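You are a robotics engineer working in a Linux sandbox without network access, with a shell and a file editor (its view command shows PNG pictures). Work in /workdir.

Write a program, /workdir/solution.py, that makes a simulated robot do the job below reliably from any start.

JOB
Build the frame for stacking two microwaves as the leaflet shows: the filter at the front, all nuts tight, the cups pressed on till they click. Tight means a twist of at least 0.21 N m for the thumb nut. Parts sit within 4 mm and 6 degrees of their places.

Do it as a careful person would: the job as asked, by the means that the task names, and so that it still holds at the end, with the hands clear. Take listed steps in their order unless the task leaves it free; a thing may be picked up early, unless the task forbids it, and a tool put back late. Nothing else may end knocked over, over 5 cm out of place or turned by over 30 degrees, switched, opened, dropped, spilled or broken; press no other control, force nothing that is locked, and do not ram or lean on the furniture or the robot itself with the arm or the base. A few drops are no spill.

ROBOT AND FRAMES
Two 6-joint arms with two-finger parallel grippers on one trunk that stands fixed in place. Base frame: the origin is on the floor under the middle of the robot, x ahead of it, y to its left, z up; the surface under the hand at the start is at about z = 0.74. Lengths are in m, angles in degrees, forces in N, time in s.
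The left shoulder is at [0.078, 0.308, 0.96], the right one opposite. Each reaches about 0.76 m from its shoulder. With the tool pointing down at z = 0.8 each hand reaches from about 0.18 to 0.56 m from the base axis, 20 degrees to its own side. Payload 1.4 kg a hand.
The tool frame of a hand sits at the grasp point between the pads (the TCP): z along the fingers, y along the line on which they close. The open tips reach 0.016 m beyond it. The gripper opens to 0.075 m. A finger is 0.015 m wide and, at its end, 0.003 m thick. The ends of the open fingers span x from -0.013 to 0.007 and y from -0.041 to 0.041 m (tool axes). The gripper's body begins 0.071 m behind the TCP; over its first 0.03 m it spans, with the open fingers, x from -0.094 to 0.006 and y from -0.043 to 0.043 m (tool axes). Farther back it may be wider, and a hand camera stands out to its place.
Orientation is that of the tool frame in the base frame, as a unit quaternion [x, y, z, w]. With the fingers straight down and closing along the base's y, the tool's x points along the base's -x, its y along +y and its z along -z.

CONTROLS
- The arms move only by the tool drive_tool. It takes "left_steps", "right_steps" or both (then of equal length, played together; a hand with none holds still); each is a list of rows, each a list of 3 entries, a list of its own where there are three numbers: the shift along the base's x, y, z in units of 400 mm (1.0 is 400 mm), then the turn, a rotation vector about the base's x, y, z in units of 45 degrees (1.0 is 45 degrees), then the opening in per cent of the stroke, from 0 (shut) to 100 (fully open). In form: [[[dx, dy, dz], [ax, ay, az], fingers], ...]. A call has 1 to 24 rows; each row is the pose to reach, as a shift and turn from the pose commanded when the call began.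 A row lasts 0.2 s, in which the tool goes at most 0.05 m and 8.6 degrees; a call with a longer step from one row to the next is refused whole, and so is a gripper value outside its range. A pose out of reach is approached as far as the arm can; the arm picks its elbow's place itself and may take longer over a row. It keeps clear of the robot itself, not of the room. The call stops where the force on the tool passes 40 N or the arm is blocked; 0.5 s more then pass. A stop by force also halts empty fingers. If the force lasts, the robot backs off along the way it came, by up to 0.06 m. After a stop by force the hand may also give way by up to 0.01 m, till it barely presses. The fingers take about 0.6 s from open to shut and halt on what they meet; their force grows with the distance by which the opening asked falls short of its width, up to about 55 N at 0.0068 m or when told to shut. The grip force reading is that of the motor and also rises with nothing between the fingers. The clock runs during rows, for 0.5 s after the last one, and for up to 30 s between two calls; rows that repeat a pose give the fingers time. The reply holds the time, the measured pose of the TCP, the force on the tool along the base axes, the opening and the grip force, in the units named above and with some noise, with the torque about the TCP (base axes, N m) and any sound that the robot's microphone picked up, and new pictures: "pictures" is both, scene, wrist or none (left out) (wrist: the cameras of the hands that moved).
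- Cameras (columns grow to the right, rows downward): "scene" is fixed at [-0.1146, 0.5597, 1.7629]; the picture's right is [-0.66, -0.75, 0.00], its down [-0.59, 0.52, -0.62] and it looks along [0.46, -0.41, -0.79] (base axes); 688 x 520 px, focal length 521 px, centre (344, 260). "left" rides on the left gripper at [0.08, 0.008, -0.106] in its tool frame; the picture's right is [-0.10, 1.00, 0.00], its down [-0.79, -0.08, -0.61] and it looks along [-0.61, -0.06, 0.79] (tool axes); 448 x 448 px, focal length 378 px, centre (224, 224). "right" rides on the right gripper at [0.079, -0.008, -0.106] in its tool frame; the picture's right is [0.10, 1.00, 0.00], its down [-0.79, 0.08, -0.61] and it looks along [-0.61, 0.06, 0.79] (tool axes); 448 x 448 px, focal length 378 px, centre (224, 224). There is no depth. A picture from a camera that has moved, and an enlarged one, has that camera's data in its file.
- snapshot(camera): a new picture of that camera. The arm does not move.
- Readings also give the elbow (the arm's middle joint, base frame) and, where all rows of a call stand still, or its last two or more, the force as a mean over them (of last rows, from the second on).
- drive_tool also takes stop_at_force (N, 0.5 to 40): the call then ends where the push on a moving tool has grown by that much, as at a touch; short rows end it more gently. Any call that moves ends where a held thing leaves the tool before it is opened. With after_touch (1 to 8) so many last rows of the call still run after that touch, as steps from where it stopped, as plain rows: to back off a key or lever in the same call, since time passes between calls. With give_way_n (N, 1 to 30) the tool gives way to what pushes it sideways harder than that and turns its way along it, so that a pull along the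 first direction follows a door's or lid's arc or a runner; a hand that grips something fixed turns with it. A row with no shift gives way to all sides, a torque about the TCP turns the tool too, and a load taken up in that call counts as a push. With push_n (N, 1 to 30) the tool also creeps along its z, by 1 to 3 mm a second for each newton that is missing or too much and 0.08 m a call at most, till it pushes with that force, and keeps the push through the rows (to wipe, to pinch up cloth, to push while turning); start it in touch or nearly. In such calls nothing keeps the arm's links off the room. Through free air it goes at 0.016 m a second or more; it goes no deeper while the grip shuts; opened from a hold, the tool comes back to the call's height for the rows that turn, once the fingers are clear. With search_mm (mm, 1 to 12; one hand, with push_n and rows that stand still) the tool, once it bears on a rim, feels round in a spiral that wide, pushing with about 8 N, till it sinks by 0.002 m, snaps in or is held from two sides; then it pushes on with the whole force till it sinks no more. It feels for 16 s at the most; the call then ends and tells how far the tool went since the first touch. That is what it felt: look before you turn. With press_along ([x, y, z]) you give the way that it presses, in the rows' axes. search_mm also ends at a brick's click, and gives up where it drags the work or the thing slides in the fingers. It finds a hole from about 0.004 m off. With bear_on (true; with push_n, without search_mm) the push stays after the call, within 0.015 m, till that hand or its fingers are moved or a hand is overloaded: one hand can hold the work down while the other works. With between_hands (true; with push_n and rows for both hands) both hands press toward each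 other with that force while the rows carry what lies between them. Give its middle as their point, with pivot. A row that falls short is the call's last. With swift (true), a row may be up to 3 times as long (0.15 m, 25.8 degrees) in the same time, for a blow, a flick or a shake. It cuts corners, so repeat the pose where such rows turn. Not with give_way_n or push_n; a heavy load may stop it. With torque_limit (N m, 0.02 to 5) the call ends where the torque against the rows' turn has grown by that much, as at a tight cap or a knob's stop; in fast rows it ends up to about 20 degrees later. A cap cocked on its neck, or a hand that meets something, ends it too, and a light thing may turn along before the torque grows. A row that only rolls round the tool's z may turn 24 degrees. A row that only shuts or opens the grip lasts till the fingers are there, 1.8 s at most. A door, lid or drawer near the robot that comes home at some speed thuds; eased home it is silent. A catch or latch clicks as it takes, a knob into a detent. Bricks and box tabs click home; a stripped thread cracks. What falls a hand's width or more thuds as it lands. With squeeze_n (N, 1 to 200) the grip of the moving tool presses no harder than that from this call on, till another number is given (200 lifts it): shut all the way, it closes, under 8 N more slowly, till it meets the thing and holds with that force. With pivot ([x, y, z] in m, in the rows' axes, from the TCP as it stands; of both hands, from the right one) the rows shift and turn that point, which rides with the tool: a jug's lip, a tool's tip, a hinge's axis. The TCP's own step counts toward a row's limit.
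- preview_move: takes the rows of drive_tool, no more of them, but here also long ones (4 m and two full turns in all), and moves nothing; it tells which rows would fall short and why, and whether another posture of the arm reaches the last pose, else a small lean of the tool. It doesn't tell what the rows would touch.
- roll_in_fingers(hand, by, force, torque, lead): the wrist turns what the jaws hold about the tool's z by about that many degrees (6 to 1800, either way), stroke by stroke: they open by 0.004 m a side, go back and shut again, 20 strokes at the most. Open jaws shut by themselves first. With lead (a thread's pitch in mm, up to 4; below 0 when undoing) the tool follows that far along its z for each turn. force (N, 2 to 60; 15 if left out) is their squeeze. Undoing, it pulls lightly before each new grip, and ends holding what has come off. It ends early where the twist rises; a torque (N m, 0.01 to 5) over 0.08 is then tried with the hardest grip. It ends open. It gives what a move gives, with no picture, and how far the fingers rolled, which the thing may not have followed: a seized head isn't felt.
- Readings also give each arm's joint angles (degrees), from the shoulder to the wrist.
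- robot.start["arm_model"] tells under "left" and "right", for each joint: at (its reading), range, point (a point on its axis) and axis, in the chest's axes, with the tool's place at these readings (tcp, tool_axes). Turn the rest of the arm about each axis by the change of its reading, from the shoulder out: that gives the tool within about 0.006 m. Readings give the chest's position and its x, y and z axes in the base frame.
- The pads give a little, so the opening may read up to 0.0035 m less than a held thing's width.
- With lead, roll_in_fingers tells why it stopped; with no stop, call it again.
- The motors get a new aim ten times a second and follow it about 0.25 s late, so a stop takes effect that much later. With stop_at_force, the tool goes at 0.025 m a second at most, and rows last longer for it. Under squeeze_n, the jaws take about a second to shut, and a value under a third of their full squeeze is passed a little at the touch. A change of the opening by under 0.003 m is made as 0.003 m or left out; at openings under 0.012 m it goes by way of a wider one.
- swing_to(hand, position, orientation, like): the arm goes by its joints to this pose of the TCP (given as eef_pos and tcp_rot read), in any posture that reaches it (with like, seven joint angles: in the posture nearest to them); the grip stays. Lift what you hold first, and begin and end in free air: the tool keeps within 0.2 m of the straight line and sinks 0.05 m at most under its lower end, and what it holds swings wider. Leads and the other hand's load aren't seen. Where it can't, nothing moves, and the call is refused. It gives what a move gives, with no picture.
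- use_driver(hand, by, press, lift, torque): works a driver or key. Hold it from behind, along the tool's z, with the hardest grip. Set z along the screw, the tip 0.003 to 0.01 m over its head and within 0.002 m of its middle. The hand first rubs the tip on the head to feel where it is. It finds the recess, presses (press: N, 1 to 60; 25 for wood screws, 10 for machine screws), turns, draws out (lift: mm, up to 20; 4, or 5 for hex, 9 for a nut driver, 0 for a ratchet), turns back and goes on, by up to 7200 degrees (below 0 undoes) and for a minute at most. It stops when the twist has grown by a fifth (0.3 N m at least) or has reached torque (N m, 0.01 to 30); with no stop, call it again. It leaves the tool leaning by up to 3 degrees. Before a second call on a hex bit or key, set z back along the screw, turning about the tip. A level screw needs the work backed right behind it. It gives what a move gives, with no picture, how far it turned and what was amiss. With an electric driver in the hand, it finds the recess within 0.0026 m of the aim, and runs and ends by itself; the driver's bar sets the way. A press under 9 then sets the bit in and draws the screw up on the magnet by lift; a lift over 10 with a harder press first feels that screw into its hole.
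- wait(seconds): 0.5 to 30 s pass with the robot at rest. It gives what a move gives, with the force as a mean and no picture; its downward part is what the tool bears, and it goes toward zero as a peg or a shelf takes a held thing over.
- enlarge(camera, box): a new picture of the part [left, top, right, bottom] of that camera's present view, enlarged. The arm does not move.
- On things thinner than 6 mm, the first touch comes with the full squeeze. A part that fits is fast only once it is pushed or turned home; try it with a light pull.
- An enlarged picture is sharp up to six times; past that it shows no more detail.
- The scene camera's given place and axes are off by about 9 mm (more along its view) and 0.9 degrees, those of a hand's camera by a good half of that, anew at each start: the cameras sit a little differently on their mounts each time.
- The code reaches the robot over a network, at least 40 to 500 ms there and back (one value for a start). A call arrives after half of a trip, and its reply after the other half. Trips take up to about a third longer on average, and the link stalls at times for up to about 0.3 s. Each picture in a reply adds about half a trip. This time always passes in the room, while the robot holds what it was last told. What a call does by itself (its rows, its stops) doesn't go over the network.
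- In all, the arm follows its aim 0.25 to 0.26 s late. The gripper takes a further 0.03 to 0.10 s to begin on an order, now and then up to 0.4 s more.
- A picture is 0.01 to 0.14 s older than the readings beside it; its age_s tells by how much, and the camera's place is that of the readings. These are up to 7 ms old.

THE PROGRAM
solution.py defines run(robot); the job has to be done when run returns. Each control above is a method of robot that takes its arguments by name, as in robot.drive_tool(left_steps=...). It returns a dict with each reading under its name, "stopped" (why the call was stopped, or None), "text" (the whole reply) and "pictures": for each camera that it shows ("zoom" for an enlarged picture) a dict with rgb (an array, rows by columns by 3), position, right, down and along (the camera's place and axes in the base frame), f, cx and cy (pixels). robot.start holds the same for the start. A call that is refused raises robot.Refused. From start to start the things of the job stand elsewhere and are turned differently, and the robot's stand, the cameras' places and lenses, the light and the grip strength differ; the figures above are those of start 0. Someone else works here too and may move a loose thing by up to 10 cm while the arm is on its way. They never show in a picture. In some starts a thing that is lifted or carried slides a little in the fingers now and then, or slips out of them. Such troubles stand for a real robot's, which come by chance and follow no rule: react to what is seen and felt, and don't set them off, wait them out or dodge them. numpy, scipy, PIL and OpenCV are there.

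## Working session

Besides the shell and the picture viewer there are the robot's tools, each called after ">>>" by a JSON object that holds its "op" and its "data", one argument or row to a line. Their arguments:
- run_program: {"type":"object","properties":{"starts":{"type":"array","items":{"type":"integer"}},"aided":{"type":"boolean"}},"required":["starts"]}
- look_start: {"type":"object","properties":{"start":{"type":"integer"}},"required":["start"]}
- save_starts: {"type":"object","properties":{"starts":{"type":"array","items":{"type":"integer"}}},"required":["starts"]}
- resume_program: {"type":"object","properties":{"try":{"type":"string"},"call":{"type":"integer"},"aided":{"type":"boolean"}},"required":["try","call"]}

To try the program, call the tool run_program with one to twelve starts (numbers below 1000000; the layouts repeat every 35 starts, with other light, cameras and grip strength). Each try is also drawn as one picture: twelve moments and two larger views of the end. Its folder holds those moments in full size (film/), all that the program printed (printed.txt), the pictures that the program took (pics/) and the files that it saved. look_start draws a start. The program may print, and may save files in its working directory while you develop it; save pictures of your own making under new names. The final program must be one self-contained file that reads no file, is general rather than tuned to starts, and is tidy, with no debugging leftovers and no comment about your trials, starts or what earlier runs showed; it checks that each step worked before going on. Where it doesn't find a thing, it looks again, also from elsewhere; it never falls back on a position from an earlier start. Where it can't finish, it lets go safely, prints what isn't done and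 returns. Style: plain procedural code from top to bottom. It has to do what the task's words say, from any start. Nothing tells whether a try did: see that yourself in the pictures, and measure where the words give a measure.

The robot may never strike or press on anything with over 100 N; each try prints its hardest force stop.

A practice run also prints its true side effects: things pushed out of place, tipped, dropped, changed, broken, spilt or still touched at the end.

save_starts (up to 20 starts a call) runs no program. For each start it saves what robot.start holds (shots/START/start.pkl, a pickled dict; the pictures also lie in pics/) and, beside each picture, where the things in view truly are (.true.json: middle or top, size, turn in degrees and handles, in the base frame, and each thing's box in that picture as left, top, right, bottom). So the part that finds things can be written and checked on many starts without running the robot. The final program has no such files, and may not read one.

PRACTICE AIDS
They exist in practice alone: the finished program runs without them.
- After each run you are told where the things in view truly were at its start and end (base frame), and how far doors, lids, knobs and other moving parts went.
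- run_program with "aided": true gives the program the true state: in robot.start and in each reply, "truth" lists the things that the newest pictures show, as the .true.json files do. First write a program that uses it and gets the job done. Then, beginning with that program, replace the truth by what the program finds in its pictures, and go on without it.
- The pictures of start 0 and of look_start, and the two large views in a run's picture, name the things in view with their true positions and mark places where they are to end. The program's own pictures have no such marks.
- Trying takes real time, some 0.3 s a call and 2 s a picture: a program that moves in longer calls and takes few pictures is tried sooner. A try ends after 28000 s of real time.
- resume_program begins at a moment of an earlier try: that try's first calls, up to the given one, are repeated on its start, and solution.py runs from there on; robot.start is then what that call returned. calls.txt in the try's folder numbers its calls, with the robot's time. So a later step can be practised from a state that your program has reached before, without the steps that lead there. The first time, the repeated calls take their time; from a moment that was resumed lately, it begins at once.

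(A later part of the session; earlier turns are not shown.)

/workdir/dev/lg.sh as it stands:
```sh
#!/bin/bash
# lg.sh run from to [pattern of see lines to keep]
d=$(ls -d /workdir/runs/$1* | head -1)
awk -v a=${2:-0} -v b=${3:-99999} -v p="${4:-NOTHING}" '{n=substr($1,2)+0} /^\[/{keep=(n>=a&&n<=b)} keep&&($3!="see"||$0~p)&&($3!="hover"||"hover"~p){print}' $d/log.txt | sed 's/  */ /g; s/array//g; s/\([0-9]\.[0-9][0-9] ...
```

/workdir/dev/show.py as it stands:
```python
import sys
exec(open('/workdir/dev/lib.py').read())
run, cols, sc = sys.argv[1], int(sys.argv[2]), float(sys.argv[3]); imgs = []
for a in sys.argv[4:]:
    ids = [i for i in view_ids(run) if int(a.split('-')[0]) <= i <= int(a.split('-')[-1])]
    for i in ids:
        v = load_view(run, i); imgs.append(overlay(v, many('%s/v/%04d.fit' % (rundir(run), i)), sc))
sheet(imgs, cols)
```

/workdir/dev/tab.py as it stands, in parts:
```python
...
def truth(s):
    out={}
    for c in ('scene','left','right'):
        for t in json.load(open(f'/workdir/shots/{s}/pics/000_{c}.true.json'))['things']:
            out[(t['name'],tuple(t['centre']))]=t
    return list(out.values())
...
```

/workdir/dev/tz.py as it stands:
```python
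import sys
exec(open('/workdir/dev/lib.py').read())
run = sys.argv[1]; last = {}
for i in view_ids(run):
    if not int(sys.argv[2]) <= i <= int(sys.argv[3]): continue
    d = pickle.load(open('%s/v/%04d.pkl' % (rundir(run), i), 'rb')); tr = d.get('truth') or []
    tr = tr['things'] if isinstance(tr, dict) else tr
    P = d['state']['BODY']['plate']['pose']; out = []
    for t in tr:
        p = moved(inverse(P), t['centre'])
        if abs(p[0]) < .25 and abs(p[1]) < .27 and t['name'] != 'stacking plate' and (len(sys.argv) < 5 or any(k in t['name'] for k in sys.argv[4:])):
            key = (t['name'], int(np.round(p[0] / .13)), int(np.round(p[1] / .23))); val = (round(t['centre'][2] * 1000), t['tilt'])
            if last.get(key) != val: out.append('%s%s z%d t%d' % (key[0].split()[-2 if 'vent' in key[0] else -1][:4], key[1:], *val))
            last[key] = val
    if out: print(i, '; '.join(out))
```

```bash
cd /workdir && bash dev/lg.sh 048_start41 420 540 filter
```

```text
[420 894s] SEATED? short vent 2 True [[-0.2, 0.2, 1.2], [-0.2, -0.5, 0.5]] 0.78
[421 896s] CHECKPOINT 8 filter real 924
[424 906s] see 0424 right filter 1 OK sup 0.98 n 168 sur 0.5 (0.94 0.43 0.56 | 0.29 -0.26 -0.01) 
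[427 916s] FOLLOW left 0.71 0.95 n 62 sur 2.0 (0.90 -2.51 1.03 | -0.41 -0.14 -0.05)
[427 916s] FOLLOW plate 0.71 0.98 n 62 sur 0.9 (0.96 -2.27 -0.11 | -0.01 0.04 -0.01)
[427 916s] FOLLOW plate 0.71 0.98 n 61 sur 0.5 (0.97 -2.27 -0.14 | -0.01 0.06 -0.00)
[427 916s] see 0427 left filter 1 OK sup 1.00 n 163 sur 3.0 (-0.65 1.24 -3.73 | -0.29 0.35 0.14) 
[427 916s] grasp filter 1 22 20.2 ('right', 'steep 60', 3, 'lean 36', ([-86., 0., 155.]), ([ 11., 25., 144., 36., 33., -77.]))
[430 933s] see 0430 right filter 1 OK sup 0.94 n 89 sur 2.3 (-0.21 -0.37 1.65 | -0.06 -0.06 -0.17) rank 0
[430 933s] grasp filter 1 22 19.9 ('right', 'steep 62', 3, 'lean 39', ([-86., 0., 155.]), ([ 11., 28., 142., 40., 32., -77.]))
[436 947s] closed filter 1 2.0 of 3.0 53.4 (-4.34 -2.60 -0.53 | 0.33 -0.96 -0.72)
[436 947s] draw out 0.11 0.03 0.35 [0.61 0.02 0. ]
[438 952s] lifted [-1.75 -2.53 -8.03] [62.98 2.81 3.86] [-0.7 0.9 -3. ]
[439 953s] see 0439 right filter 1 OK sup 0.90 n 103 sur 0.0 (1.16 -0.23 8.75 | 0.34 -1.90 0.01) rank 0
[441 958s] see 0441 right filter 1 OK sup 0.97 n 102 sur 0.0 (2.24 0.15 0.41 | 0.03 -0.13 0.07) rank 0
[443 962s] see 0443 left filter 1 OK sup 1.00 n 152 sur 1.4 (2.39 -0.33 -0.34 | -0.62 0.02 -0.11) rank 0
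[445 967s] see 0445 left filter 1 OK sup 1.00 n 123 sur 2.4 (-0.17 0.04 -0.98 | 0.23 0.11 0.05) rank 0
[447 970s] see 0447 right filter 1 OK sup 0.96 n 83 sur 0.0 (0.12 -0.57 0.41 | 0.12 0.04 -0.15) rank 0
[448 972s] see 0448 left filter 1 OK sup 0.98 n 130 sur 2.3 (0.00 -0.36 -0.65 | -0.12 0.04 -0.09) rank 0
[448 972s] at [[-0.2, 1.6, 59.5], [0.4, 1.2, 76.0]] [-0.2 -0.3 0.3]
[449 974s] steer [-0.1 0.2] [54.4 70.8]
[451 978s] see 0451 left filter 1 OK sup 0.88 n 138 sur 1.8 (-0.15 0.33 -0.13 | 0.17 0.01 0.11) rank 0
[451 978s] at [[-1.4, 0.5, 42.4], [-0.0, 0.2, 58.0]] [-0.3 0.1 -0.2]
[454 985s] see 0454 left filter 1 OK sup 0.97 n 141 sur 2.1 (0.34 -0.70 0.55 | -0.07 -0.08 -0.11) rank 0
[454 985s] short 1.0
[455 987s] short -1.0
[455 987s] short -1.0
[455 987s] short -1.0
[455 987s] steer [0.6 0.2] [38.5 54.2]
[457 990s] see 0457 left filter 1 OK sup 0.98 n 140 sur 1.8 (-0.25 -0.36 0.09 | -0.07 -0.03 -0.09) rank 0
[457 990s] at [[-0.4, -0.1, 38.1], [2.6, -0.3, 51.7]] [ 1.4 -0.6 -1.2]
[457 990s] steer [ 0.1 -2. ] [38.1 51.7]
[458 992s] steer [ 0.3 -1.3] [38. 50.2]
[459 993s] steer [0.7 0.2] [38. 50.5]
[460 994s] steer [-0. 2.4] [37.8 50.1]
[461 996s] steer [0.1 3. ] [37.7 50. ]
[462 997s] steer [0.9 1.9] [37.9 49.5]
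[464 999s] see 0464 left filter 1 OK sup 0.96 n 142 sur 1.9 (0.10 -0.51 -0.04 | -0.01 0.07 -0.12) rank 0
[464 999s] at [[-1.3, 0.5, 38.0], [-0.5, 0.3, 49.2]] [ 0.5 -0.7 -1.9]
[464 999s] steer [1. 1.1] [38. 49.2]
[465 1001s] steer [1. 1.4] [37.8 49.6]
[466 1002s] steer [1.4 1.2] [37.9 49.7]
[467 1003s] steer [ 1.8 -1.1] [37.7 48. ]
[468 1004s] steer [ 1.7 -1.2] [37.7 48. ]
[469 1006s] steer [ 0.8 -2.6] [38.2 48.4]
[471 1008s] see 0471 left filter 1 OK sup 0.96 n 139 sur 3.4 (0.35 0.48 -0.92 | 0.01 0.27 0.12) rank 0
[471 1008s] at [[-2.2, 1.2, 38.5], [2.9, 1.1, 46.5]] [ 1.5 -1.6 -0.9]
[473 1011s] see 0473 left filter 1 OK sup 0.92 n 141 sur 0.9 (0.02 -0.07 0.31 | -0.03 -0.11 -0.01) rank 0
[473 1011s] at [[-2.1, 1.5, 38.3], [2.0, 1.4, 47.1]] [ 0.6 -1.5 -1.2]
[473 1011s] steer [ 1.8 -1.4] [38.3 47.1]
[475 1014s] see 0475 left filter 1 OK sup 0.93 n 142 sur 0.9 (-0.09 0.09 -0.15 | 0.00 -0.02 0.02) rank 0
[475 1014s] at [[-2.1, 1.5, 38.2], [1.9, 1.4, 47.1]] [ 0.7 -1.6 -0.1]
[477 1017s] see 0477 left filter 1 OK sup 0.97 n 143 sur 1.5 (-0.05 0.07 -0.44 | -0.00 0.17 0.05) rank 0
[477 1017s] at [[-2.0, -0.3, 36.9], [2.0, -0.3, 33.9]] [ 2.2 -1.8 -2.1]
[479 1021s] FOLLOW left 0.70 0.79 n 438 sur 2.4 (-0.32 0.31 -0.02 | -0.02 0.06 -0.21)
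[479 1021s] FOLLOW plate 0.70 0.83 n 438 sur 3.0 (-0.14 1.01 -0.20 | -0.14 0.08 -0.46)
[479 1021s] FOLLOW plate 0.70 0.84 n 432 sur 3.2 (-0.03 1.13 -0.29 | -0.17 0.07 -0.51)
[479 1021s] see 0479 left filter 1 OK sup 0.93 n 140 sur 2.1 (-0.78 0.97 3.25 | 0.22 0.05 0.35) rank 1
[479 1021s] at [[-1.0, 3.4, 19.8], [3.7, 3.0, 37.3]] [ -3.5 -11.9 19. ]
[481 1029s] see 0481 left filter 1 OK sup 1.00 n 142 sur 2.0 (0.91 -1.91 4.28 | -0.42 -1.18 -0.57) rank 1
[481 1029s] at [[1.0, 11.4, 15.3], [7.7, 8.9, 60.4]] [-0.5 -7.6 13.1]
[483 1036s] see 0483 left filter 1 OK sup 0.92 n 147 sur 0.8 (1.13 0.07 2.04 | -0.03 -0.71 0.06) rank 1
[483 1036s] at [[4.7, 12.9, 14.7], [0.4, 10.3, 61.2]] [ 0. -4.2 13.1]
[485 1042s] see 0485 left filter 1 OK sup 0.94 n 149 sur 1.0 (0.55 0.10 2.18 | -0.06 -0.93 0.11) rank 1
[485 1042s] at [[5.9, 13.2, 14.0], [-2.4, 10.3, 63.1]] [ 0.9 -1.9 9. ]
[489 1049s] see 0489 left filter 1 BAD sup 0.20 n 138 sur 1.3 (-0.70 0.44 -0.41 | 0.49 -0.04 -0.08) 
[489 1049s] see 0489 left filter 1 OK sup 0.66 n 62 sur 3.8 (0.18 9.04 -5.21 | -17.31 2.45 7.80) rank 2
[489 1049s] SEATED? filter 1 True [[25.5, 1.8, 9.4], [-29.2, -2.5, -17.4]] 19.10
[492 1057s] FOLLOW left 0.61 0.62 n 380 sur 1.4 (-0.65 -1.91 0.39 | -0.35 0.11 -0.06)
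[492 1057s] FOLLOW plate 0.61 0.62 n 383 sur 1.4 (-0.62 -2.28 0.31 | -0.07 0.06 -0.09)
[492 1057s] FOLLOW plate 0.61 0.62 n 384 sur 1.2 (-0.66 -2.29 0.35 | -0.08 0.04 -0.11)
[492 1057s] see 0492 left filter 1 BAD sup 0.71 n 214 sur 7.1 (-4.26 0.92 15.54 | -0.81 -6.96 -0.72) 
[492 1057s] see 0492 left filter 1 OK sup 0.66 n 220 sur 3.6 (-9.88 3.21 3.24 | 3.27 -8.31 -1.09) rank 1
[492 1057s] SEATED?? filter 1 True [[25.2, -4.2, -19.2], [-37.9, -10.3, 16.2]] 16.57
[492 1057s] SETBACK a filter does not sit in its place
[495 1068s] see 0495 right filter 1 OK sup 0.57 n 57 sur 3.8 (-4.86 -3.89 8.90 | 2.19 -0.36 -0.18) 
[498 1078s] see 0498 left filter 1 BAD sup 0.49 n 167 sur 8.1 (-0.19 -0.47 3.61 | -0.03 0.43 -0.27) 
[511 1108s] long filter 0.35 [0.20 0.03 0.74]
[513 1113s] see 0513 right filter 1 OK sup 0.99 n 169 sur 2.9 (0.02 2.28 0.43 | -5.67 0.07 -0.01) 
[516 1121s] see 0516 left filter 1 OK sup 1.00 n 144 sur 2.6 (0.64 2.69 -0.00 | -2.30 0.00 0.24) 
[516 1121s] grasp filter 1 22 inf None
[518 1124s] see 0518 left filter 1 OK sup 1.00 n 215 sur 2.1 (-0.01 -0.64 -0.08 | 0.19 0.15 -0.23) rank 0
[518 1124s] grasp filter 1 22 inf None
[520 1128s] see 0520 left filter 1 OK sup 1.00 n 107 sur 2.6 (-0.01 0.16 -0.33 | -2.55 -0.03 -0.02) rank 0
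[520 1128s] grasp filter 1 22 inf None
[520 1128s] SETBACK a filter is out of reach
[523 1137s] see 0523 right filter 1 OK sup 0.99 n 174 sur 1.9 (-0.20 0.64 0.06 | -1.57 -0.07 0.04) 
[526 1145s] see 0526 left filter 1 OK sup 0.99 n 116 sur 1.2 (0.21 0.35 0.04 | -0.67 -0.03 0.02) 
[526 1145s] grasp filter 1 22 inf None
[528 1148s] see 0528 left filter 1 OK sup 1.00 n 217 sur 1.0 (-0.02 0.10 -0.01 | 0.01 0.11 -0.01) rank 0
[528 1148s] grasp filter 1 22 inf None
[530 1152s] see 0530 left filter 1 OK sup 1.00 n 105 sur 1.2 (-0.01 0.01 -0.04 | -0.79 -0.05 -0.04) rank 0
[530 1152s] grasp filter 1 22 inf None
[530 1152s] SETBACK a filter is out of reach
[530 1152s] FAILED Traceback (most recent call last):
 File "solution.py", line 2470, in install
 name = name or put_on(robot, kind, place @ shift(z=proud))
 ~~~~~~^^^^^^^^^^^^^^^^^^^^^^^^^^^^^^^^^^^^^
 File "solution.py", line 2438, in put_on
 hand = holder() or pick(robot, find(robot, kind, place), place, hands_for(place))
 ~~~~^^^^^^^^^^^^^^^^^^^^^^^^^^^^^^^^^^^^^^^^^^^^^^^^^^^^^^^^^^
 File "solution.py", line 1772, in pick
 name, (hand, tool, inside, width, opening) = aim_at(robot, name, place, hands, relay)
 ~~~~~~^^^^^^^^^^^^^^^^^^^^^^^^^^^^^^^^^^
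 File "solution.py", line 1744, in aim_at
 raise Setback('a %s is out of reach' % kind)
<run_path>.Setback: a filter is out of reach

During handling of the above exception, another exception occurred:

Traceback (most recent call last):
 File "solution.py", line 2531, in run
 install(robot, kind, place)
 ~~~~~~~^^^^^^^^^^^^^^^^^^^^
 File "solution.py", line 2479, in install
 dbg_setback() #dbg
 ~~~~~~~~~~~^^
 File "solution.py", line 2611, in dbg_setback
 if DBG['setbacks'] > DBG['max_setbacks']: raise RuntimeError('too many setbacks')
 ^^^^^^^^^^^^^^^^^^^^^^^^^^^^^^^^^^^^^^^
RuntimeError: too many setbacks
```

```bash
cd /workdir && python3 dev/show.py 048_start41 3 1 0454 0471 0477 0479 0481 0489; python3 dev/tz.py 048_start41 447 492 2>&1 | cut -c1-200 | head -50
```

```text
447 filt(-1, 0) z836 t2; vent(0, 1) z768 t0; pill(-1, 1) z769 t0; pill(1, 1) z769 t0; vent(1, 0) z768 t0; vent(0, -1) z768 t0; pill(-1, -1) z769 t180; pill(1, -1) z769 t0
451 filt(-1, 0) z818 t2
454 filt(-1, 0) z815 t2
457 filt(-1, 0) z812 t2
464 filt(-1, 0) z811 t2
475 pill(-1, 1) z769 t1
477 filt(-1, 0) z804 t1; pill(-1, 1) z769 t0
479 filt(-1, 0) z796 t3; vent(0, 1) z768 t1; pill(-1, 1) z771 t4; pill(-1, -1) z769 t179
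481 filt(-1, 0) z804 t6; vent(0, 1) z768 t0; pill(-1, 1) z769 t0; pill(-1, -1) z769 t180
485 filt(-1, 0) z805 t7
489 filt(-1, 0) z749 t107
```

View /workdir/m.png

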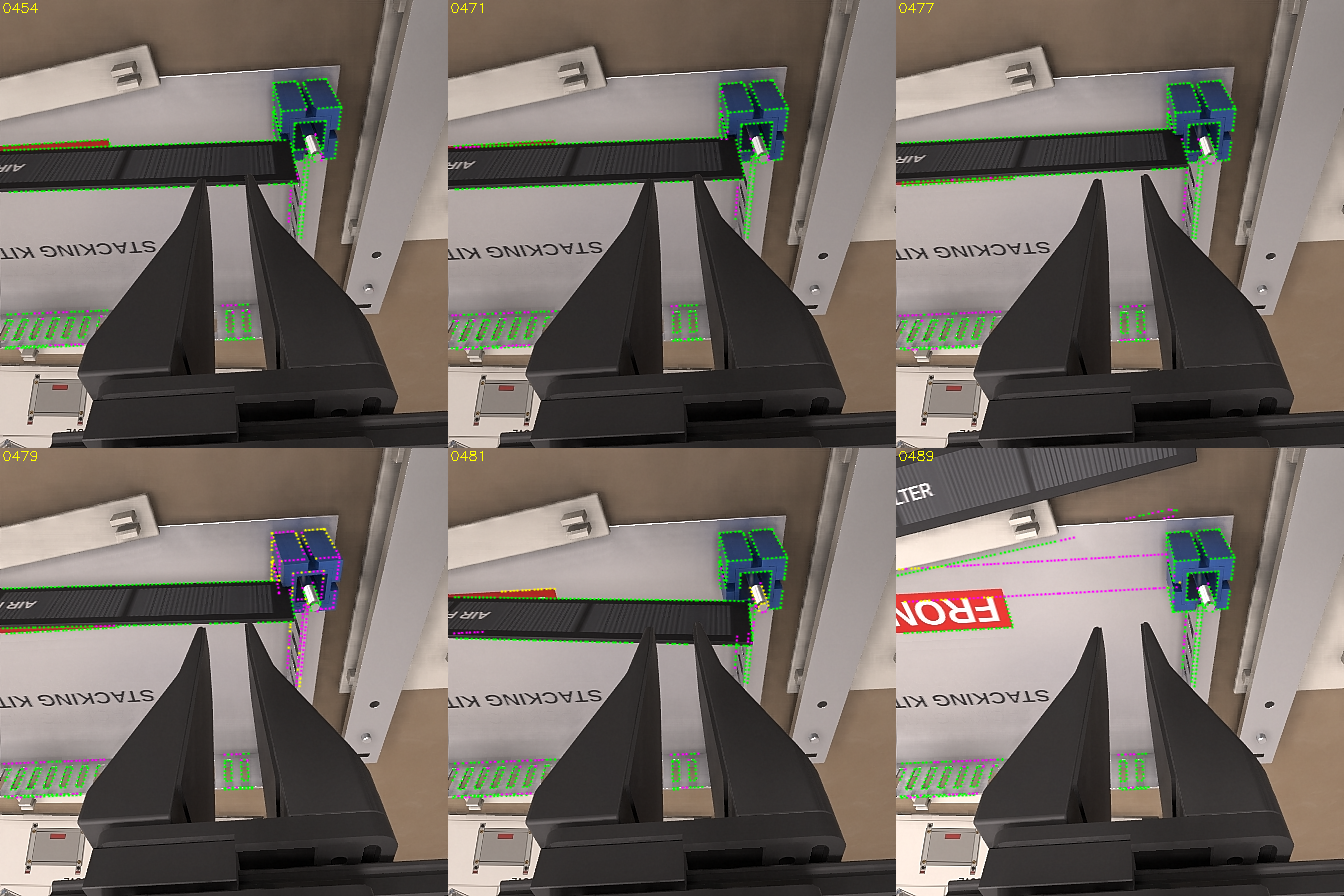

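```bash
cd /workdir && python3 dev/show.py 048_start41 3 1 0424 0427 0430 0439 0443 0445
```

```text
(no output)
```

View /workdir/m.png

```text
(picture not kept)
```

```bash
cd /workdir && cat src/70_grasps.py; grep -h "draw out\|grasp filter\|grasp long vent" runs/048*/log.txt | sed 's/  */ /g; s/array//g' | cut -c1-170
```

```text
# ---------------------------------------------------------------- choosing grasps

def grasps_of(kind, aims, yaws, bites, step=7.5, play=14):
    """Grasps that aim at some points (x, z) of a part, as (cost, width, opening, tool pose)."""
    form, grasps = SHAPE[kind], []
    for x, z in aims:
        for yaw, tilt, _ in block(yaws, np.arange(-180, 180, step), (0,)):
            aim = shift(x * MM, 0, z * MM) @ pointing(yaw, tilt)
            planes = placed(form['solids'][0], inverse(aim))
            entry = min(offset / normal for normal, offset in planes[:, 2:] if normal < -1e-6)
            width = np.ptp(moved(inverse(aim), form['corners'])[:, 1])
            cost = abs(x) / 60 + (0 if kind in ('nut', 'cup') else abs((yaw + 45) % 90 - 45) / 5)
            grasps += [(cost + 0.1 * rank ** 2, width, width + play * MM, aim @ shift(z=bite * MM - entry - FINGERTIP))
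                       for rank, bite in enumerate(bites)]
    return grasps


FINGERTIP = 0.016
ROUND, SQUARE, OBLONG = range(0, 360, 15), range(0, 360, 90), (0, 180)
# For each kind: the usual grasps, then those kept for parts that are hard to get at.
GRASPS = {
    'pillar': [grasps_of('pillar', [(0, 0)], ROUND, (30, 22, 15, 10)),
               grasps_of('pillar', [(0, 9), (0, 16)], ROUND, (22, 15, 10), 4)],
    'nut': [grasps_of('nut', [(0, 2)], ROUND, (12, 9, 7)), grasps_of('nut', [(0, 4)], ROUND, (16, 12, 8), 4, 10)],
    'cup': [grasps_of('cup', [(0, 0)], ROUND, (14, 12, 10)), grasps_of('cup', [(0, 4)], ROUND, (22, 16, 11), 4, 10)],
    'stop': [grasps_of('stop', [(0, 13)], ROUND, (20, 15, 11, 8)),
             grasps_of('stop', [(0, 2), (0, 16), (0, 19)], ROUND, (15, 11, 8), 4)],
    'rail': [grasps_of('rail', [(13, 0)], OBLONG, (17, 12, 9))],
    **{kind: [grasps_of(kind, [(0, 14)], OBLONG, (22, 17), play=27)] for kind in PANELS},
}
GRASPS['filter'].append(grasps_of('filter', [(x, 14) for x in range(-160, 161, 40)], OBLONG, (13,), play=15))
SQUEEZE = {'pillar': 30, 'nut': 20, 'cup': 4, 'stop': 25, 'rail': 55, **dict.fromkeys(PANELS, 55)}
# The turns that leave a part as it is.
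TWINS = {kind: [turn(2, yaw) for yaw in yaws] for kind, yaws in dict(
    pillar=SQUARE, nut=ROUND, cup=ROUND, stop=OBLONG, rail=(0,), **dict.fromkeys(PANELS, OBLONG)).items()}
TWINS['pillar'] += [twin @ turn(0, 180) for twin in TWINS['pillar']]
# How high a part is lifted over its place before it goes down.
RISE = {'pillar': 0.095, 'rail': 0.055, 'nut': 0.04, 'cup': 0.035, 'stop': 0.035, **dict.fromkeys(PANELS, 0.075)}


def standoff(tool):
    """The pose from which a grasp is looked at and approached."""
    return shift(z=0.02) @ tool @ shift(z=-0.045)


def leanings(kind, pose, most, level):
    """A pose with the cost nil, and for a panel those that it can be leant into about some level, with their costs."""
    hinge = shift(z=level)
    leans = range(-most, most + 1, 3) if kind in PANELS and abs(pose[2, 2]) > 0.7 else (0,)
    return [(abs(lean) / 4, pose @ hinge @ turn(0, lean) @ inverse(hinge)) for lean in leans]


def effort(hand, tool, rise, slack=0.0):
    """How awkward it is for an arm to hold this pose and to rise from it."""
    steepness = math.acos(min(1.0, max(-1.0, -tool[2, 2]))) / DEG
    room = joint_room(hand, solve(hand, tool)) + 3 * slack if steepness < 75 else 0
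    if room > 3.5:
        room = min(room, joint_room(hand, solve(hand, shift(z=rise) @ tool)) + 3 * slack)
    return (steepness / 40) ** 2 + (6 / room) ** 2 if room > 3.5 else math.inf


def best_pose(hand, choices, grasp, opening, scene, rise, limit=math.inf, slack=0.0):
    """Of some (cost, pose) of a part, the cheapest that the hand can hold it in; (limit, None) if none is under the limit."""
    best, balls = (limit, None), tool_balls(opening) - (0, 0, 0, 2 * MM * slack)
    rated = [(cost + effort(hand, pose @ grasp, rise, slack), pose) for cost, pose in choices if cost < limit]
    for cost, pose in sorted(rated, key=lambda entry: entry[0]):
        if cost >= best[0] - 0.05:
            break
        room = math.inf
        for tool in (pose @ grasp, shift(z=rise) @ pose @ grasp, standoff(pose @ grasp)):
            if room > MM:
                q = solve(hand, tool)
                room = min(room, clearance(hand, q, scene, balls)) if joint_room(hand, q) > 0 else 0
        if room > MM and cost + (2.5 * MM / room) ** 2 < best[0]:
            best = cost + (2.5 * MM / room) ** 2, pose
    return best


def goal_choices(name, place):
    """The poses in which a part may go to its place on the plate; a long one is best not swung round."""
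    kind = BODY[name]['kind']
    twins = [where('plate') @ place @ twin for twin in TWINS[kind]]
    return [(cost + angle_between(twin, where(name)) / (20 if kind in PANELS else 900), pose)
            for twin in twins for cost, pose in leanings(kind, twin, 15, -0.022)]


def relay_choices(name, place):
    """Poses in which a small part may be put down on the plate to be taken anew, the more like its place the better."""
    kind, side = BODY[name]['kind'], np.sign(place[1, 3])
    choices = []
    for number, rest in enumerate(RESTS[kind][:{'stop': 3, 'cup': 1}.get(kind, 2)]):
        for yaw in range(0, 360, 30):
            for twin in TWINS[kind][:2] if not number or kind == 'stop' else TWINS[kind][::1 + (kind == 'nut')]:
                turned = turn(2, yaw) @ rest @ twin
                if number:
                    cost = 6 + (-abs(turned[0, 2]) if kind == 'pillar' else turned[0, 2] - 0.5 * side * turned[1, 2])
                else:
                    cost = min(angle_between(turned, other) for other in TWINS[kind]) / 45
                choices += [(cost + more, where('plate') @ shift(x, side * y, 3 * MM) @ turned)
                            for more, x, y in ((0, 0.03, 0.08), (0.5, 0.0, -0.08), (0.3, -0.02, 0.13))]
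    return [(cost, pose) for cost, pose in choices
            if all(other == name or np.linalg.norm((where(other) - pose)[:2, 3]) > 0.06 for other in things() if other != 'plate')]


def choose_grasp(name, hands, ends, coming=()):
    """The hand, its pose, the part's pose and width in it and the opening, for the best grasp that also serves one of the ends."""
    kind, pose = BODY[name]['kind'], where(name)
    floor = np.clip(moved(pose, SHAPE[kind]['corners'])[:, 2].min() - TABLE, 0, 0.008)
    starts, best = leanings(kind, pose, 48, 0.014), (math.inf, None)
    for tier, hand in [(tier, hand) for tier in range(len(GRASPS[kind])) for hand in hands]:
        if tier and best[0] < 8:
            break
        scene = bundle(fixtures(hand, [name], floor) + list(coming))
        grasps = [(tier + cost + angle_between(pose @ grasp, where(hand)) / 300, width, opening, grasp)
                  for cost, width, opening, grasp in GRASPS[kind][tier] if (pose @ grasp)[2, 2] < -0.2]
        least = [cost + min(more + effort(hand, start @ grasp, 0.05) for more, start in starts) for cost, *_, grasp in grasps]
        for index in np.argsort(least):
            cost, width, opening, grasp = grasps[index]
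            if least[index] >= best[0]:
                break
            first, start = best_pose(hand, starts, grasp, opening, scene, 0.05, best[0] - cost)
            if start is not None:
                last, end = best_pose(hand, ends, grasp, width + 0.008, scene, RISE[kind], best[0] - cost - first)
                if end is not None:
                    best = cost + first + last, (hand, start @ grasp, inverse(grasp), width, opening)
    dbg_log('grasp', name, len(ends), '%.1f' % best[0], best[1] and (best[1][0], 'steep %.0f' % (math.acos(-best[1][1][2, 2]) / DEG), round(best[1][3] / MM), 'lean %.0f' % angle_between(best[1][1] @ best[1][2], pose), (best[1][2][:3, 3] / MM).round(), solve(best[1][0], best[1][1]).round()))  #dbg
    return best[1]


[174 344s] grasp long vent 1 22 17.9 ('right', 'steep 60', 3, 'lean 33', ([11., 0., 24.]), ([ 18., 77., 43., 10., 51., -68.]))
[177 354s] grasp long vent 1 22 17.8 ('right', 'steep 61', 3, 'lean 36', ([11., 0., 24.]), ([ 18., 75., 48., 6., 52., -69.]))
[183 365s] draw out 0.08800000000000001 0.035 0.27999999999999997 [-0.601 0.0287 0. ]
[249 473s] draw out 0.0 0.035 1 [ 0.0056 -0.0088 0. ]
[298 559s] draw out 0.0 0.035 1 [-0.0189 -0.0209 0. ]
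[341 644s] grasp filter 1 22 0.6 ('left', 'steep 0', 3, 'lean 0', ([ 0., 0., 18.]), ([ 60., 35., 106., 40., 89., -34.]))
[343 649s] grasp filter 1 22 0.3 ('left', 'steep 0', 3, 'lean 0', ([ 0., 0., 18.]), ([ 60., 35., 106., 40., 89., -34.]))
[347 655s] draw out 0.0 0.035 1 [0.0047 0.0023 0. ]
[183 362s] grasp long vent 1 22 13.4 ('left', 'steep 62', 3, 'lean 21', ([12., 0., 26.]), ([ 18., 76., 44., 9., 46., -54.]))
[185 367s] grasp long vent 1 22 14.7 ('left', 'steep 63', 3, 'lean 27', ([12., 0., 26.]), ([ 18., 75., 47., 6., 46., -53.]))
[190 376s] draw out 0.066 0.035 0.21 [-0.3555 -0.0525 0. ]
[241 463s] draw out 0.0 0.035 1 [-0.0425 0.0534 0. ]
[288 546s] draw out 0.0 0.035 1 [-0.002 0.0006 0. ]
[396 702s] grasp filter 1 22 0.4 ('left', 'steep 8', 3, 'lean 0', ([ 2., -0., 18.]), ([ 69., 49., 76., 47., 87., -22.]))
[398 706s] grasp filter 1 22 0.4 ('left', 'steep 7', 3, 'lean 0', ([ 2., -0., 18.]), ([ 68., 51., 73., 51., 84., -22.]))
[402 712s] draw out 0.0 0.035 1 [ 0.0452 -0.0123 0. ]
[172 358s] grasp long vent 1 22 10.9 ('left', 'steep 35', 3, 'lean 27', ([-5., 0., 23.]), ([ 5., 73., 47., 31., 71., 96.]))
[174 362s] grasp long vent 1 22 9.9 ('left', 'steep 36', 3, 'lean 24', ([-5., 0., 23.]), ([ 5., 72., 48., 30., 70., 96.]))
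[178 368s] draw out 0.11 0.035 0.35 [-0.4663 -0.0074 0. ]
[241 492s] draw out 0.0 0.035 1 [ 0.0522 -0.0049 0. ]
[286 574s] draw out 0.0 0.035 1 [-0.0253 -0.0185 0. ]
[343 706s] grasp filter 1 22 1.1 ('right', 'steep 15', 3, 'lean 0', ([ 4., 0., 18.]), ([ 67., 41., 93., 32., 84., -18.]))
[345 711s] grasp filter 1 22 0.7 ('right', 'steep 15', 3, 'lean 0', ([ 4., 0., 18.]), ([ 66., 42., 93., 33., 83., -18.]))
[349 717s] draw out 0.0 0.035 1 [0.0252 0.0013 0. ]
[166 322s] grasp long vent 1 22 10.1 ('right', 'steep 36', 3, 'lean 27', ([-5., 0., 23.]), ([12., 72., 47., 30., 71., 97.]))
[169 331s] grasp long vent 1 22 10.0 ('right', 'steep 36', 3, 'lean 27', ([-5., 0., 23.]), ([12., 72., 47., 30., 71., 97.]))
[173 337s] draw out 0.11 0.035 0.35 [-0.4697 -0.0328 0. ]
[226 429s] draw out 0.0 0.035 1 [0.0261 0.0003 0. ]
[273 518s] draw out 0.0 0.035 1 [-0.0039 0.0022 0. ]
[314 599s] grasp filter 1 22 0.8 ('left', 'steep 8', 3, 'lean 0', ([ 2., -0., 18.]), ([ 66., 39., 97., 40., 82., -26.]))
[316 603s] grasp filter 1 22 1.6 ('left', 'steep 15', 3, 'lean 3', ([ 4., 0., 23.]), ([ 65., 32., 106., 30., 80., -26.]))
[322 614s] draw out 0.0 0.035 1 [ 0.0436 -0.01 0. ]
[210 460s] grasp long vent 1 22 13.2 ('left', 'steep 44', 3, 'lean 33', ([-7., 0., 18.]), ([ 15., 77., 45., 18., 72., 108.]))
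[212 466s] grasp long vent 1 22 12.9 ('left', 'steep 42', 3, 'lean 30', ([-7., 0., 23.]), ([ 14., 77., 42., 24., 71., 109.]))
[216 472s] draw out 0.11 0.035 0.35 [-0.5016 -0.0565 0. ]
[275 580s] draw out 0.0 0.035 1 [-0.0042 -0.0044 0. ]
[320 673s] draw out 0.0 0.035 1 [-0.0267 -0.0335 0. ]
[358 755s] grasp filter 1 22 0.7 ('left', 'steep 0', 3, 'lean 0', ([ 0., 0., 18.]), ([ 55., 20., 129., 31., 89., -42.]))
[361 762s] grasp filter 1 22 0.4 ('left', 'steep 2', 3, 'lean 0', ([ 0., 0., 18.]), ([ 54., 20., 128., 32., 87., -43.]))
[366 771s] draw out 0.0 0.035 1 [0.0364 0.0109 0. ]
[275 605s] grasp long vent 1 22 7.0 ('right', 'steep 53', 3, 'lean 9', ([11., 0., 24.]), ([ 20., 70., 49., 29., 45., -59.]))
[278 614s] grasp long vent 1 22 6.7 ('right', 'steep 53', 3, 'lean 9', ([11., 0., 24.]), ([ 20., 70., 48., 29., 45., -59.]))
[283 624s] draw out 0.11 0.035 0.35 [-0.161 0.0065 0. ]
[334 730s] draw out 0.0 0.035 1 [0.0607 0.0172 0. ]
[388 833s] draw out 0.0 0.035 1 [-0.0044 0.0011 0. ]
[427 916s] grasp filter 1 22 20.2 ('right', 'steep 60', 3, 'lean 36', ([-86., 0., 155.]), ([ 11., 25., 144., 36., 33., -77.]))
[430 933s] grasp filter 1 22 19.9 ('right', 'steep 62', 3, 'lean 39', ([-86., 0., 155.]), ([ 11., 28., 142., 40., 32., -77.]))
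[436 947s] draw out 0.11 0.035 0.35 [0.6175 0.0227 0. ]
[516 1121s] grasp filter 1 22 inf None
[518 1124s] grasp filter 1 22 inf None
[520 1128s] grasp filter 1 22 inf None
[526 1145s] grasp filter 1 22 inf None
[528 1148s] grasp filter 1 22 inf None
[530 1152s] grasp filter 1 22 inf None
[172 336s] grasp long vent 1 22 16.3 ('left', 'steep 47', 3, 'lean 42', ([-5., 0., 23.]), ([ 13., 76., 48., 11., 77., 101.]))
[174 340s] grasp long vent 1 22 15.0 ('left', 'steep 46', 3, 'lean 36', ([-5., 0., 23.]), ([ 12., 77., 45., 16., 76., 101.]))
[180 351s] draw out 0.11 0.035 0.35 [-0.6422 -0.0029 0. ]
[490 761s] draw out 0.0 0.035 1 [0.0444 0.0043 0. ]
[534 841s] draw out 0.0 0.035 1 [-0.0027 0.0053 0. ]
[572 914s] grasp filter 1 22 0.5 ('left', 'steep 0', 3, 'lean 0', ([ 0., 0., 18.]), ([ 60., 45., 87., 49., 89., -26.]))
[574 919s] grasp filter 1 22 0.2 ('left', 'steep 0', 3, 'lean 0', ([ 0., 0., 18.]), ([ 60., 45., 86., 49., 89., -27.]))
[578 925s] draw out 0.0 0.035 1 [0.0023 0.0029 0. ]
```

```bash
cd /workdir && cat dev/tab.py | head -30; python3 - <<'E'
import sys; sys.path.insert(0,'/workdir/dev')
from tab import truth
import numpy as np
for s in range(20):
    t=truth(s)
    d={}
    for e in t:
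        d.setdefault(e['name'],e)
    p,f,l=d.get('stacking plate'),d.get('air filter'),d.get('long vent panel')
    print(s,[ (e and (np.round(e['middle'][:2],3).tolist(), e.get('turn'))) for e in (p,f,l)])
E
grep -n "ROBOT_SOLIDS" -B1 -A6 src/*.py | sed -n 1,40p
```

```text
import json, pickle, numpy as np
def truth(s):
    out={}
    for c in ('scene','left','right'):
        for t in json.load(open(f'/workdir/shots/{s}/pics/000_{c}.true.json'))['things']:
            out[(t['name'],tuple(t['centre']))]=t
    return list(out.values())
if __name__=='__main__':
  from collections import defaultdict
  D=defaultdict(list)
  for s in range(20):
    for t in truth(s): D[t['name']].append((s,t))
  for n,l in D.items():
    print(n, l[0][1]['size'], set(tuple(t['size']) for s,t in l), set(k for s,t in l for k in t))
    by=defaultdict(list)
    for s,t in l: by[s].append(t)
    for s in by: print('  ',s,' | '.join('%.3f %.3f z%.3f %4d%s'%(t['centre'][0],t['centre'][1],t['foot_top_z'][0],t['yaw'],' T%d'%t['tilt'] if t['tilt'] else '') for t in by[s]))
src/20_shapes.py-155-LINK_SOLIDS = {link: hull_planes(corners) for link, corners in LINK_BLOCKS.items()}
src/20_shapes.py:156:ROBOT_SOLIDS = [hull_planes(corners) for corners in ROBOT_BLOCKS]
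src/20_shapes.py-157-TABLE_SOLID = hull_planes(block((100, 1200), (-1000, 1000), (600, 740)))
src/20_shapes.py-158-LEAFLET_SOLID = hull_planes(np.vstack([block((290, 500), (-330, 330), (0,)), block((400, 500), (-330, 330), (320,))]))
src/20_shapes.py-159-
src/20_shapes.py-160-
src/20_shapes.py-161-def placed(planes, pose, grow=0.0):
src/20_shapes.py-162-    planes = planes @ inverse(pose)
--
src/40_vision.py-41-    grow = MM + math.sqrt(FILTER['cov'][columns, columns][0, 0])
src/40_vision.py:42:    robot = ROBOT_SOLIDS + arm_solids('left', grow) + arm_solids('right', grow)
src/40_vision.py-43-    seen = ~hidden(eye, points, robot)
src/40_vision.py-44-    others = [planes for other in things() if other != name for planes in body_solids(other)]
src/40_vision.py-45-    return seen & ~hidden(eye, points, others, 4 * MM) if others else seen
src/40_vision.py-46-
src/40_vision.py-47-
src/40_vision.py-48-def squashing(name):
--
src/50_motion.py-5-LEVER = np.array([0.5, 0.5, 0.4, 0.28, 0.22, 0.15]) * DEG
src/50_motion.py:6:OWN_BODY = bundle(ROBOT_SOLIDS)
src/50_motion.py-7-PARK = np.array([-35.0, -15, 95, 75, 90, 0])
src/50_motion.py-8-UP = np.array([0, 0, 1.0])
src/50_motion.py-9-RETREAT = 0.015
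src/50_motion.py-10-LIFT = shift(z=RETREAT)
src/50_motion.py-11-SOUNDS = []
src/50_motion.py-12-MISSED = {}  # kind: where a part was when it fell, or where it was looked for in vain
--
src/50_motion.py-95-    """The solids that a hand must keep clear of; the floor stands for all that may lie on the table unseen."""
src/50_motion.py:96:    solids = [placed(TABLE_SOLID, shift(z=floor)), placed(LEAFLET_SOLID, where('plate'))] + ROBOT_SOLIDS
src/50_motion.py-97-    for name in things():
src/50_motion.py-98-        if name not in ignore and BODY[name]['parent'] != hand:
src/50_motion.py-99-            solids += body_solids(name)
src/50_motion.py-100-    return solids
src/50_motion.py-101-
src/50_motion.py-102-
--
src/50_motion.py-325-    scene, balls = obstacles(hand), tool_balls(ARM[hand]['opening'], load_of(hand))
src/50_motion.py:326:    screens = ROBOT_SOLIDS + arm_solids(OTHER[hand]) + [
src/50_motion.py-327-        planes for other in things() if other not in (name, ARM[hand]['held']) for planes in body_solids(other)]
src/50_motion.py-328-    changes = block(range(-120, 121, 15), range(-48, 49, 8), (0, -0.15, 0.15, 0.3, 0.6, 1.0))Traceback (most recent call last):
  File "<stdin>", line 10, in <module>
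KeyError: 'middle'
```

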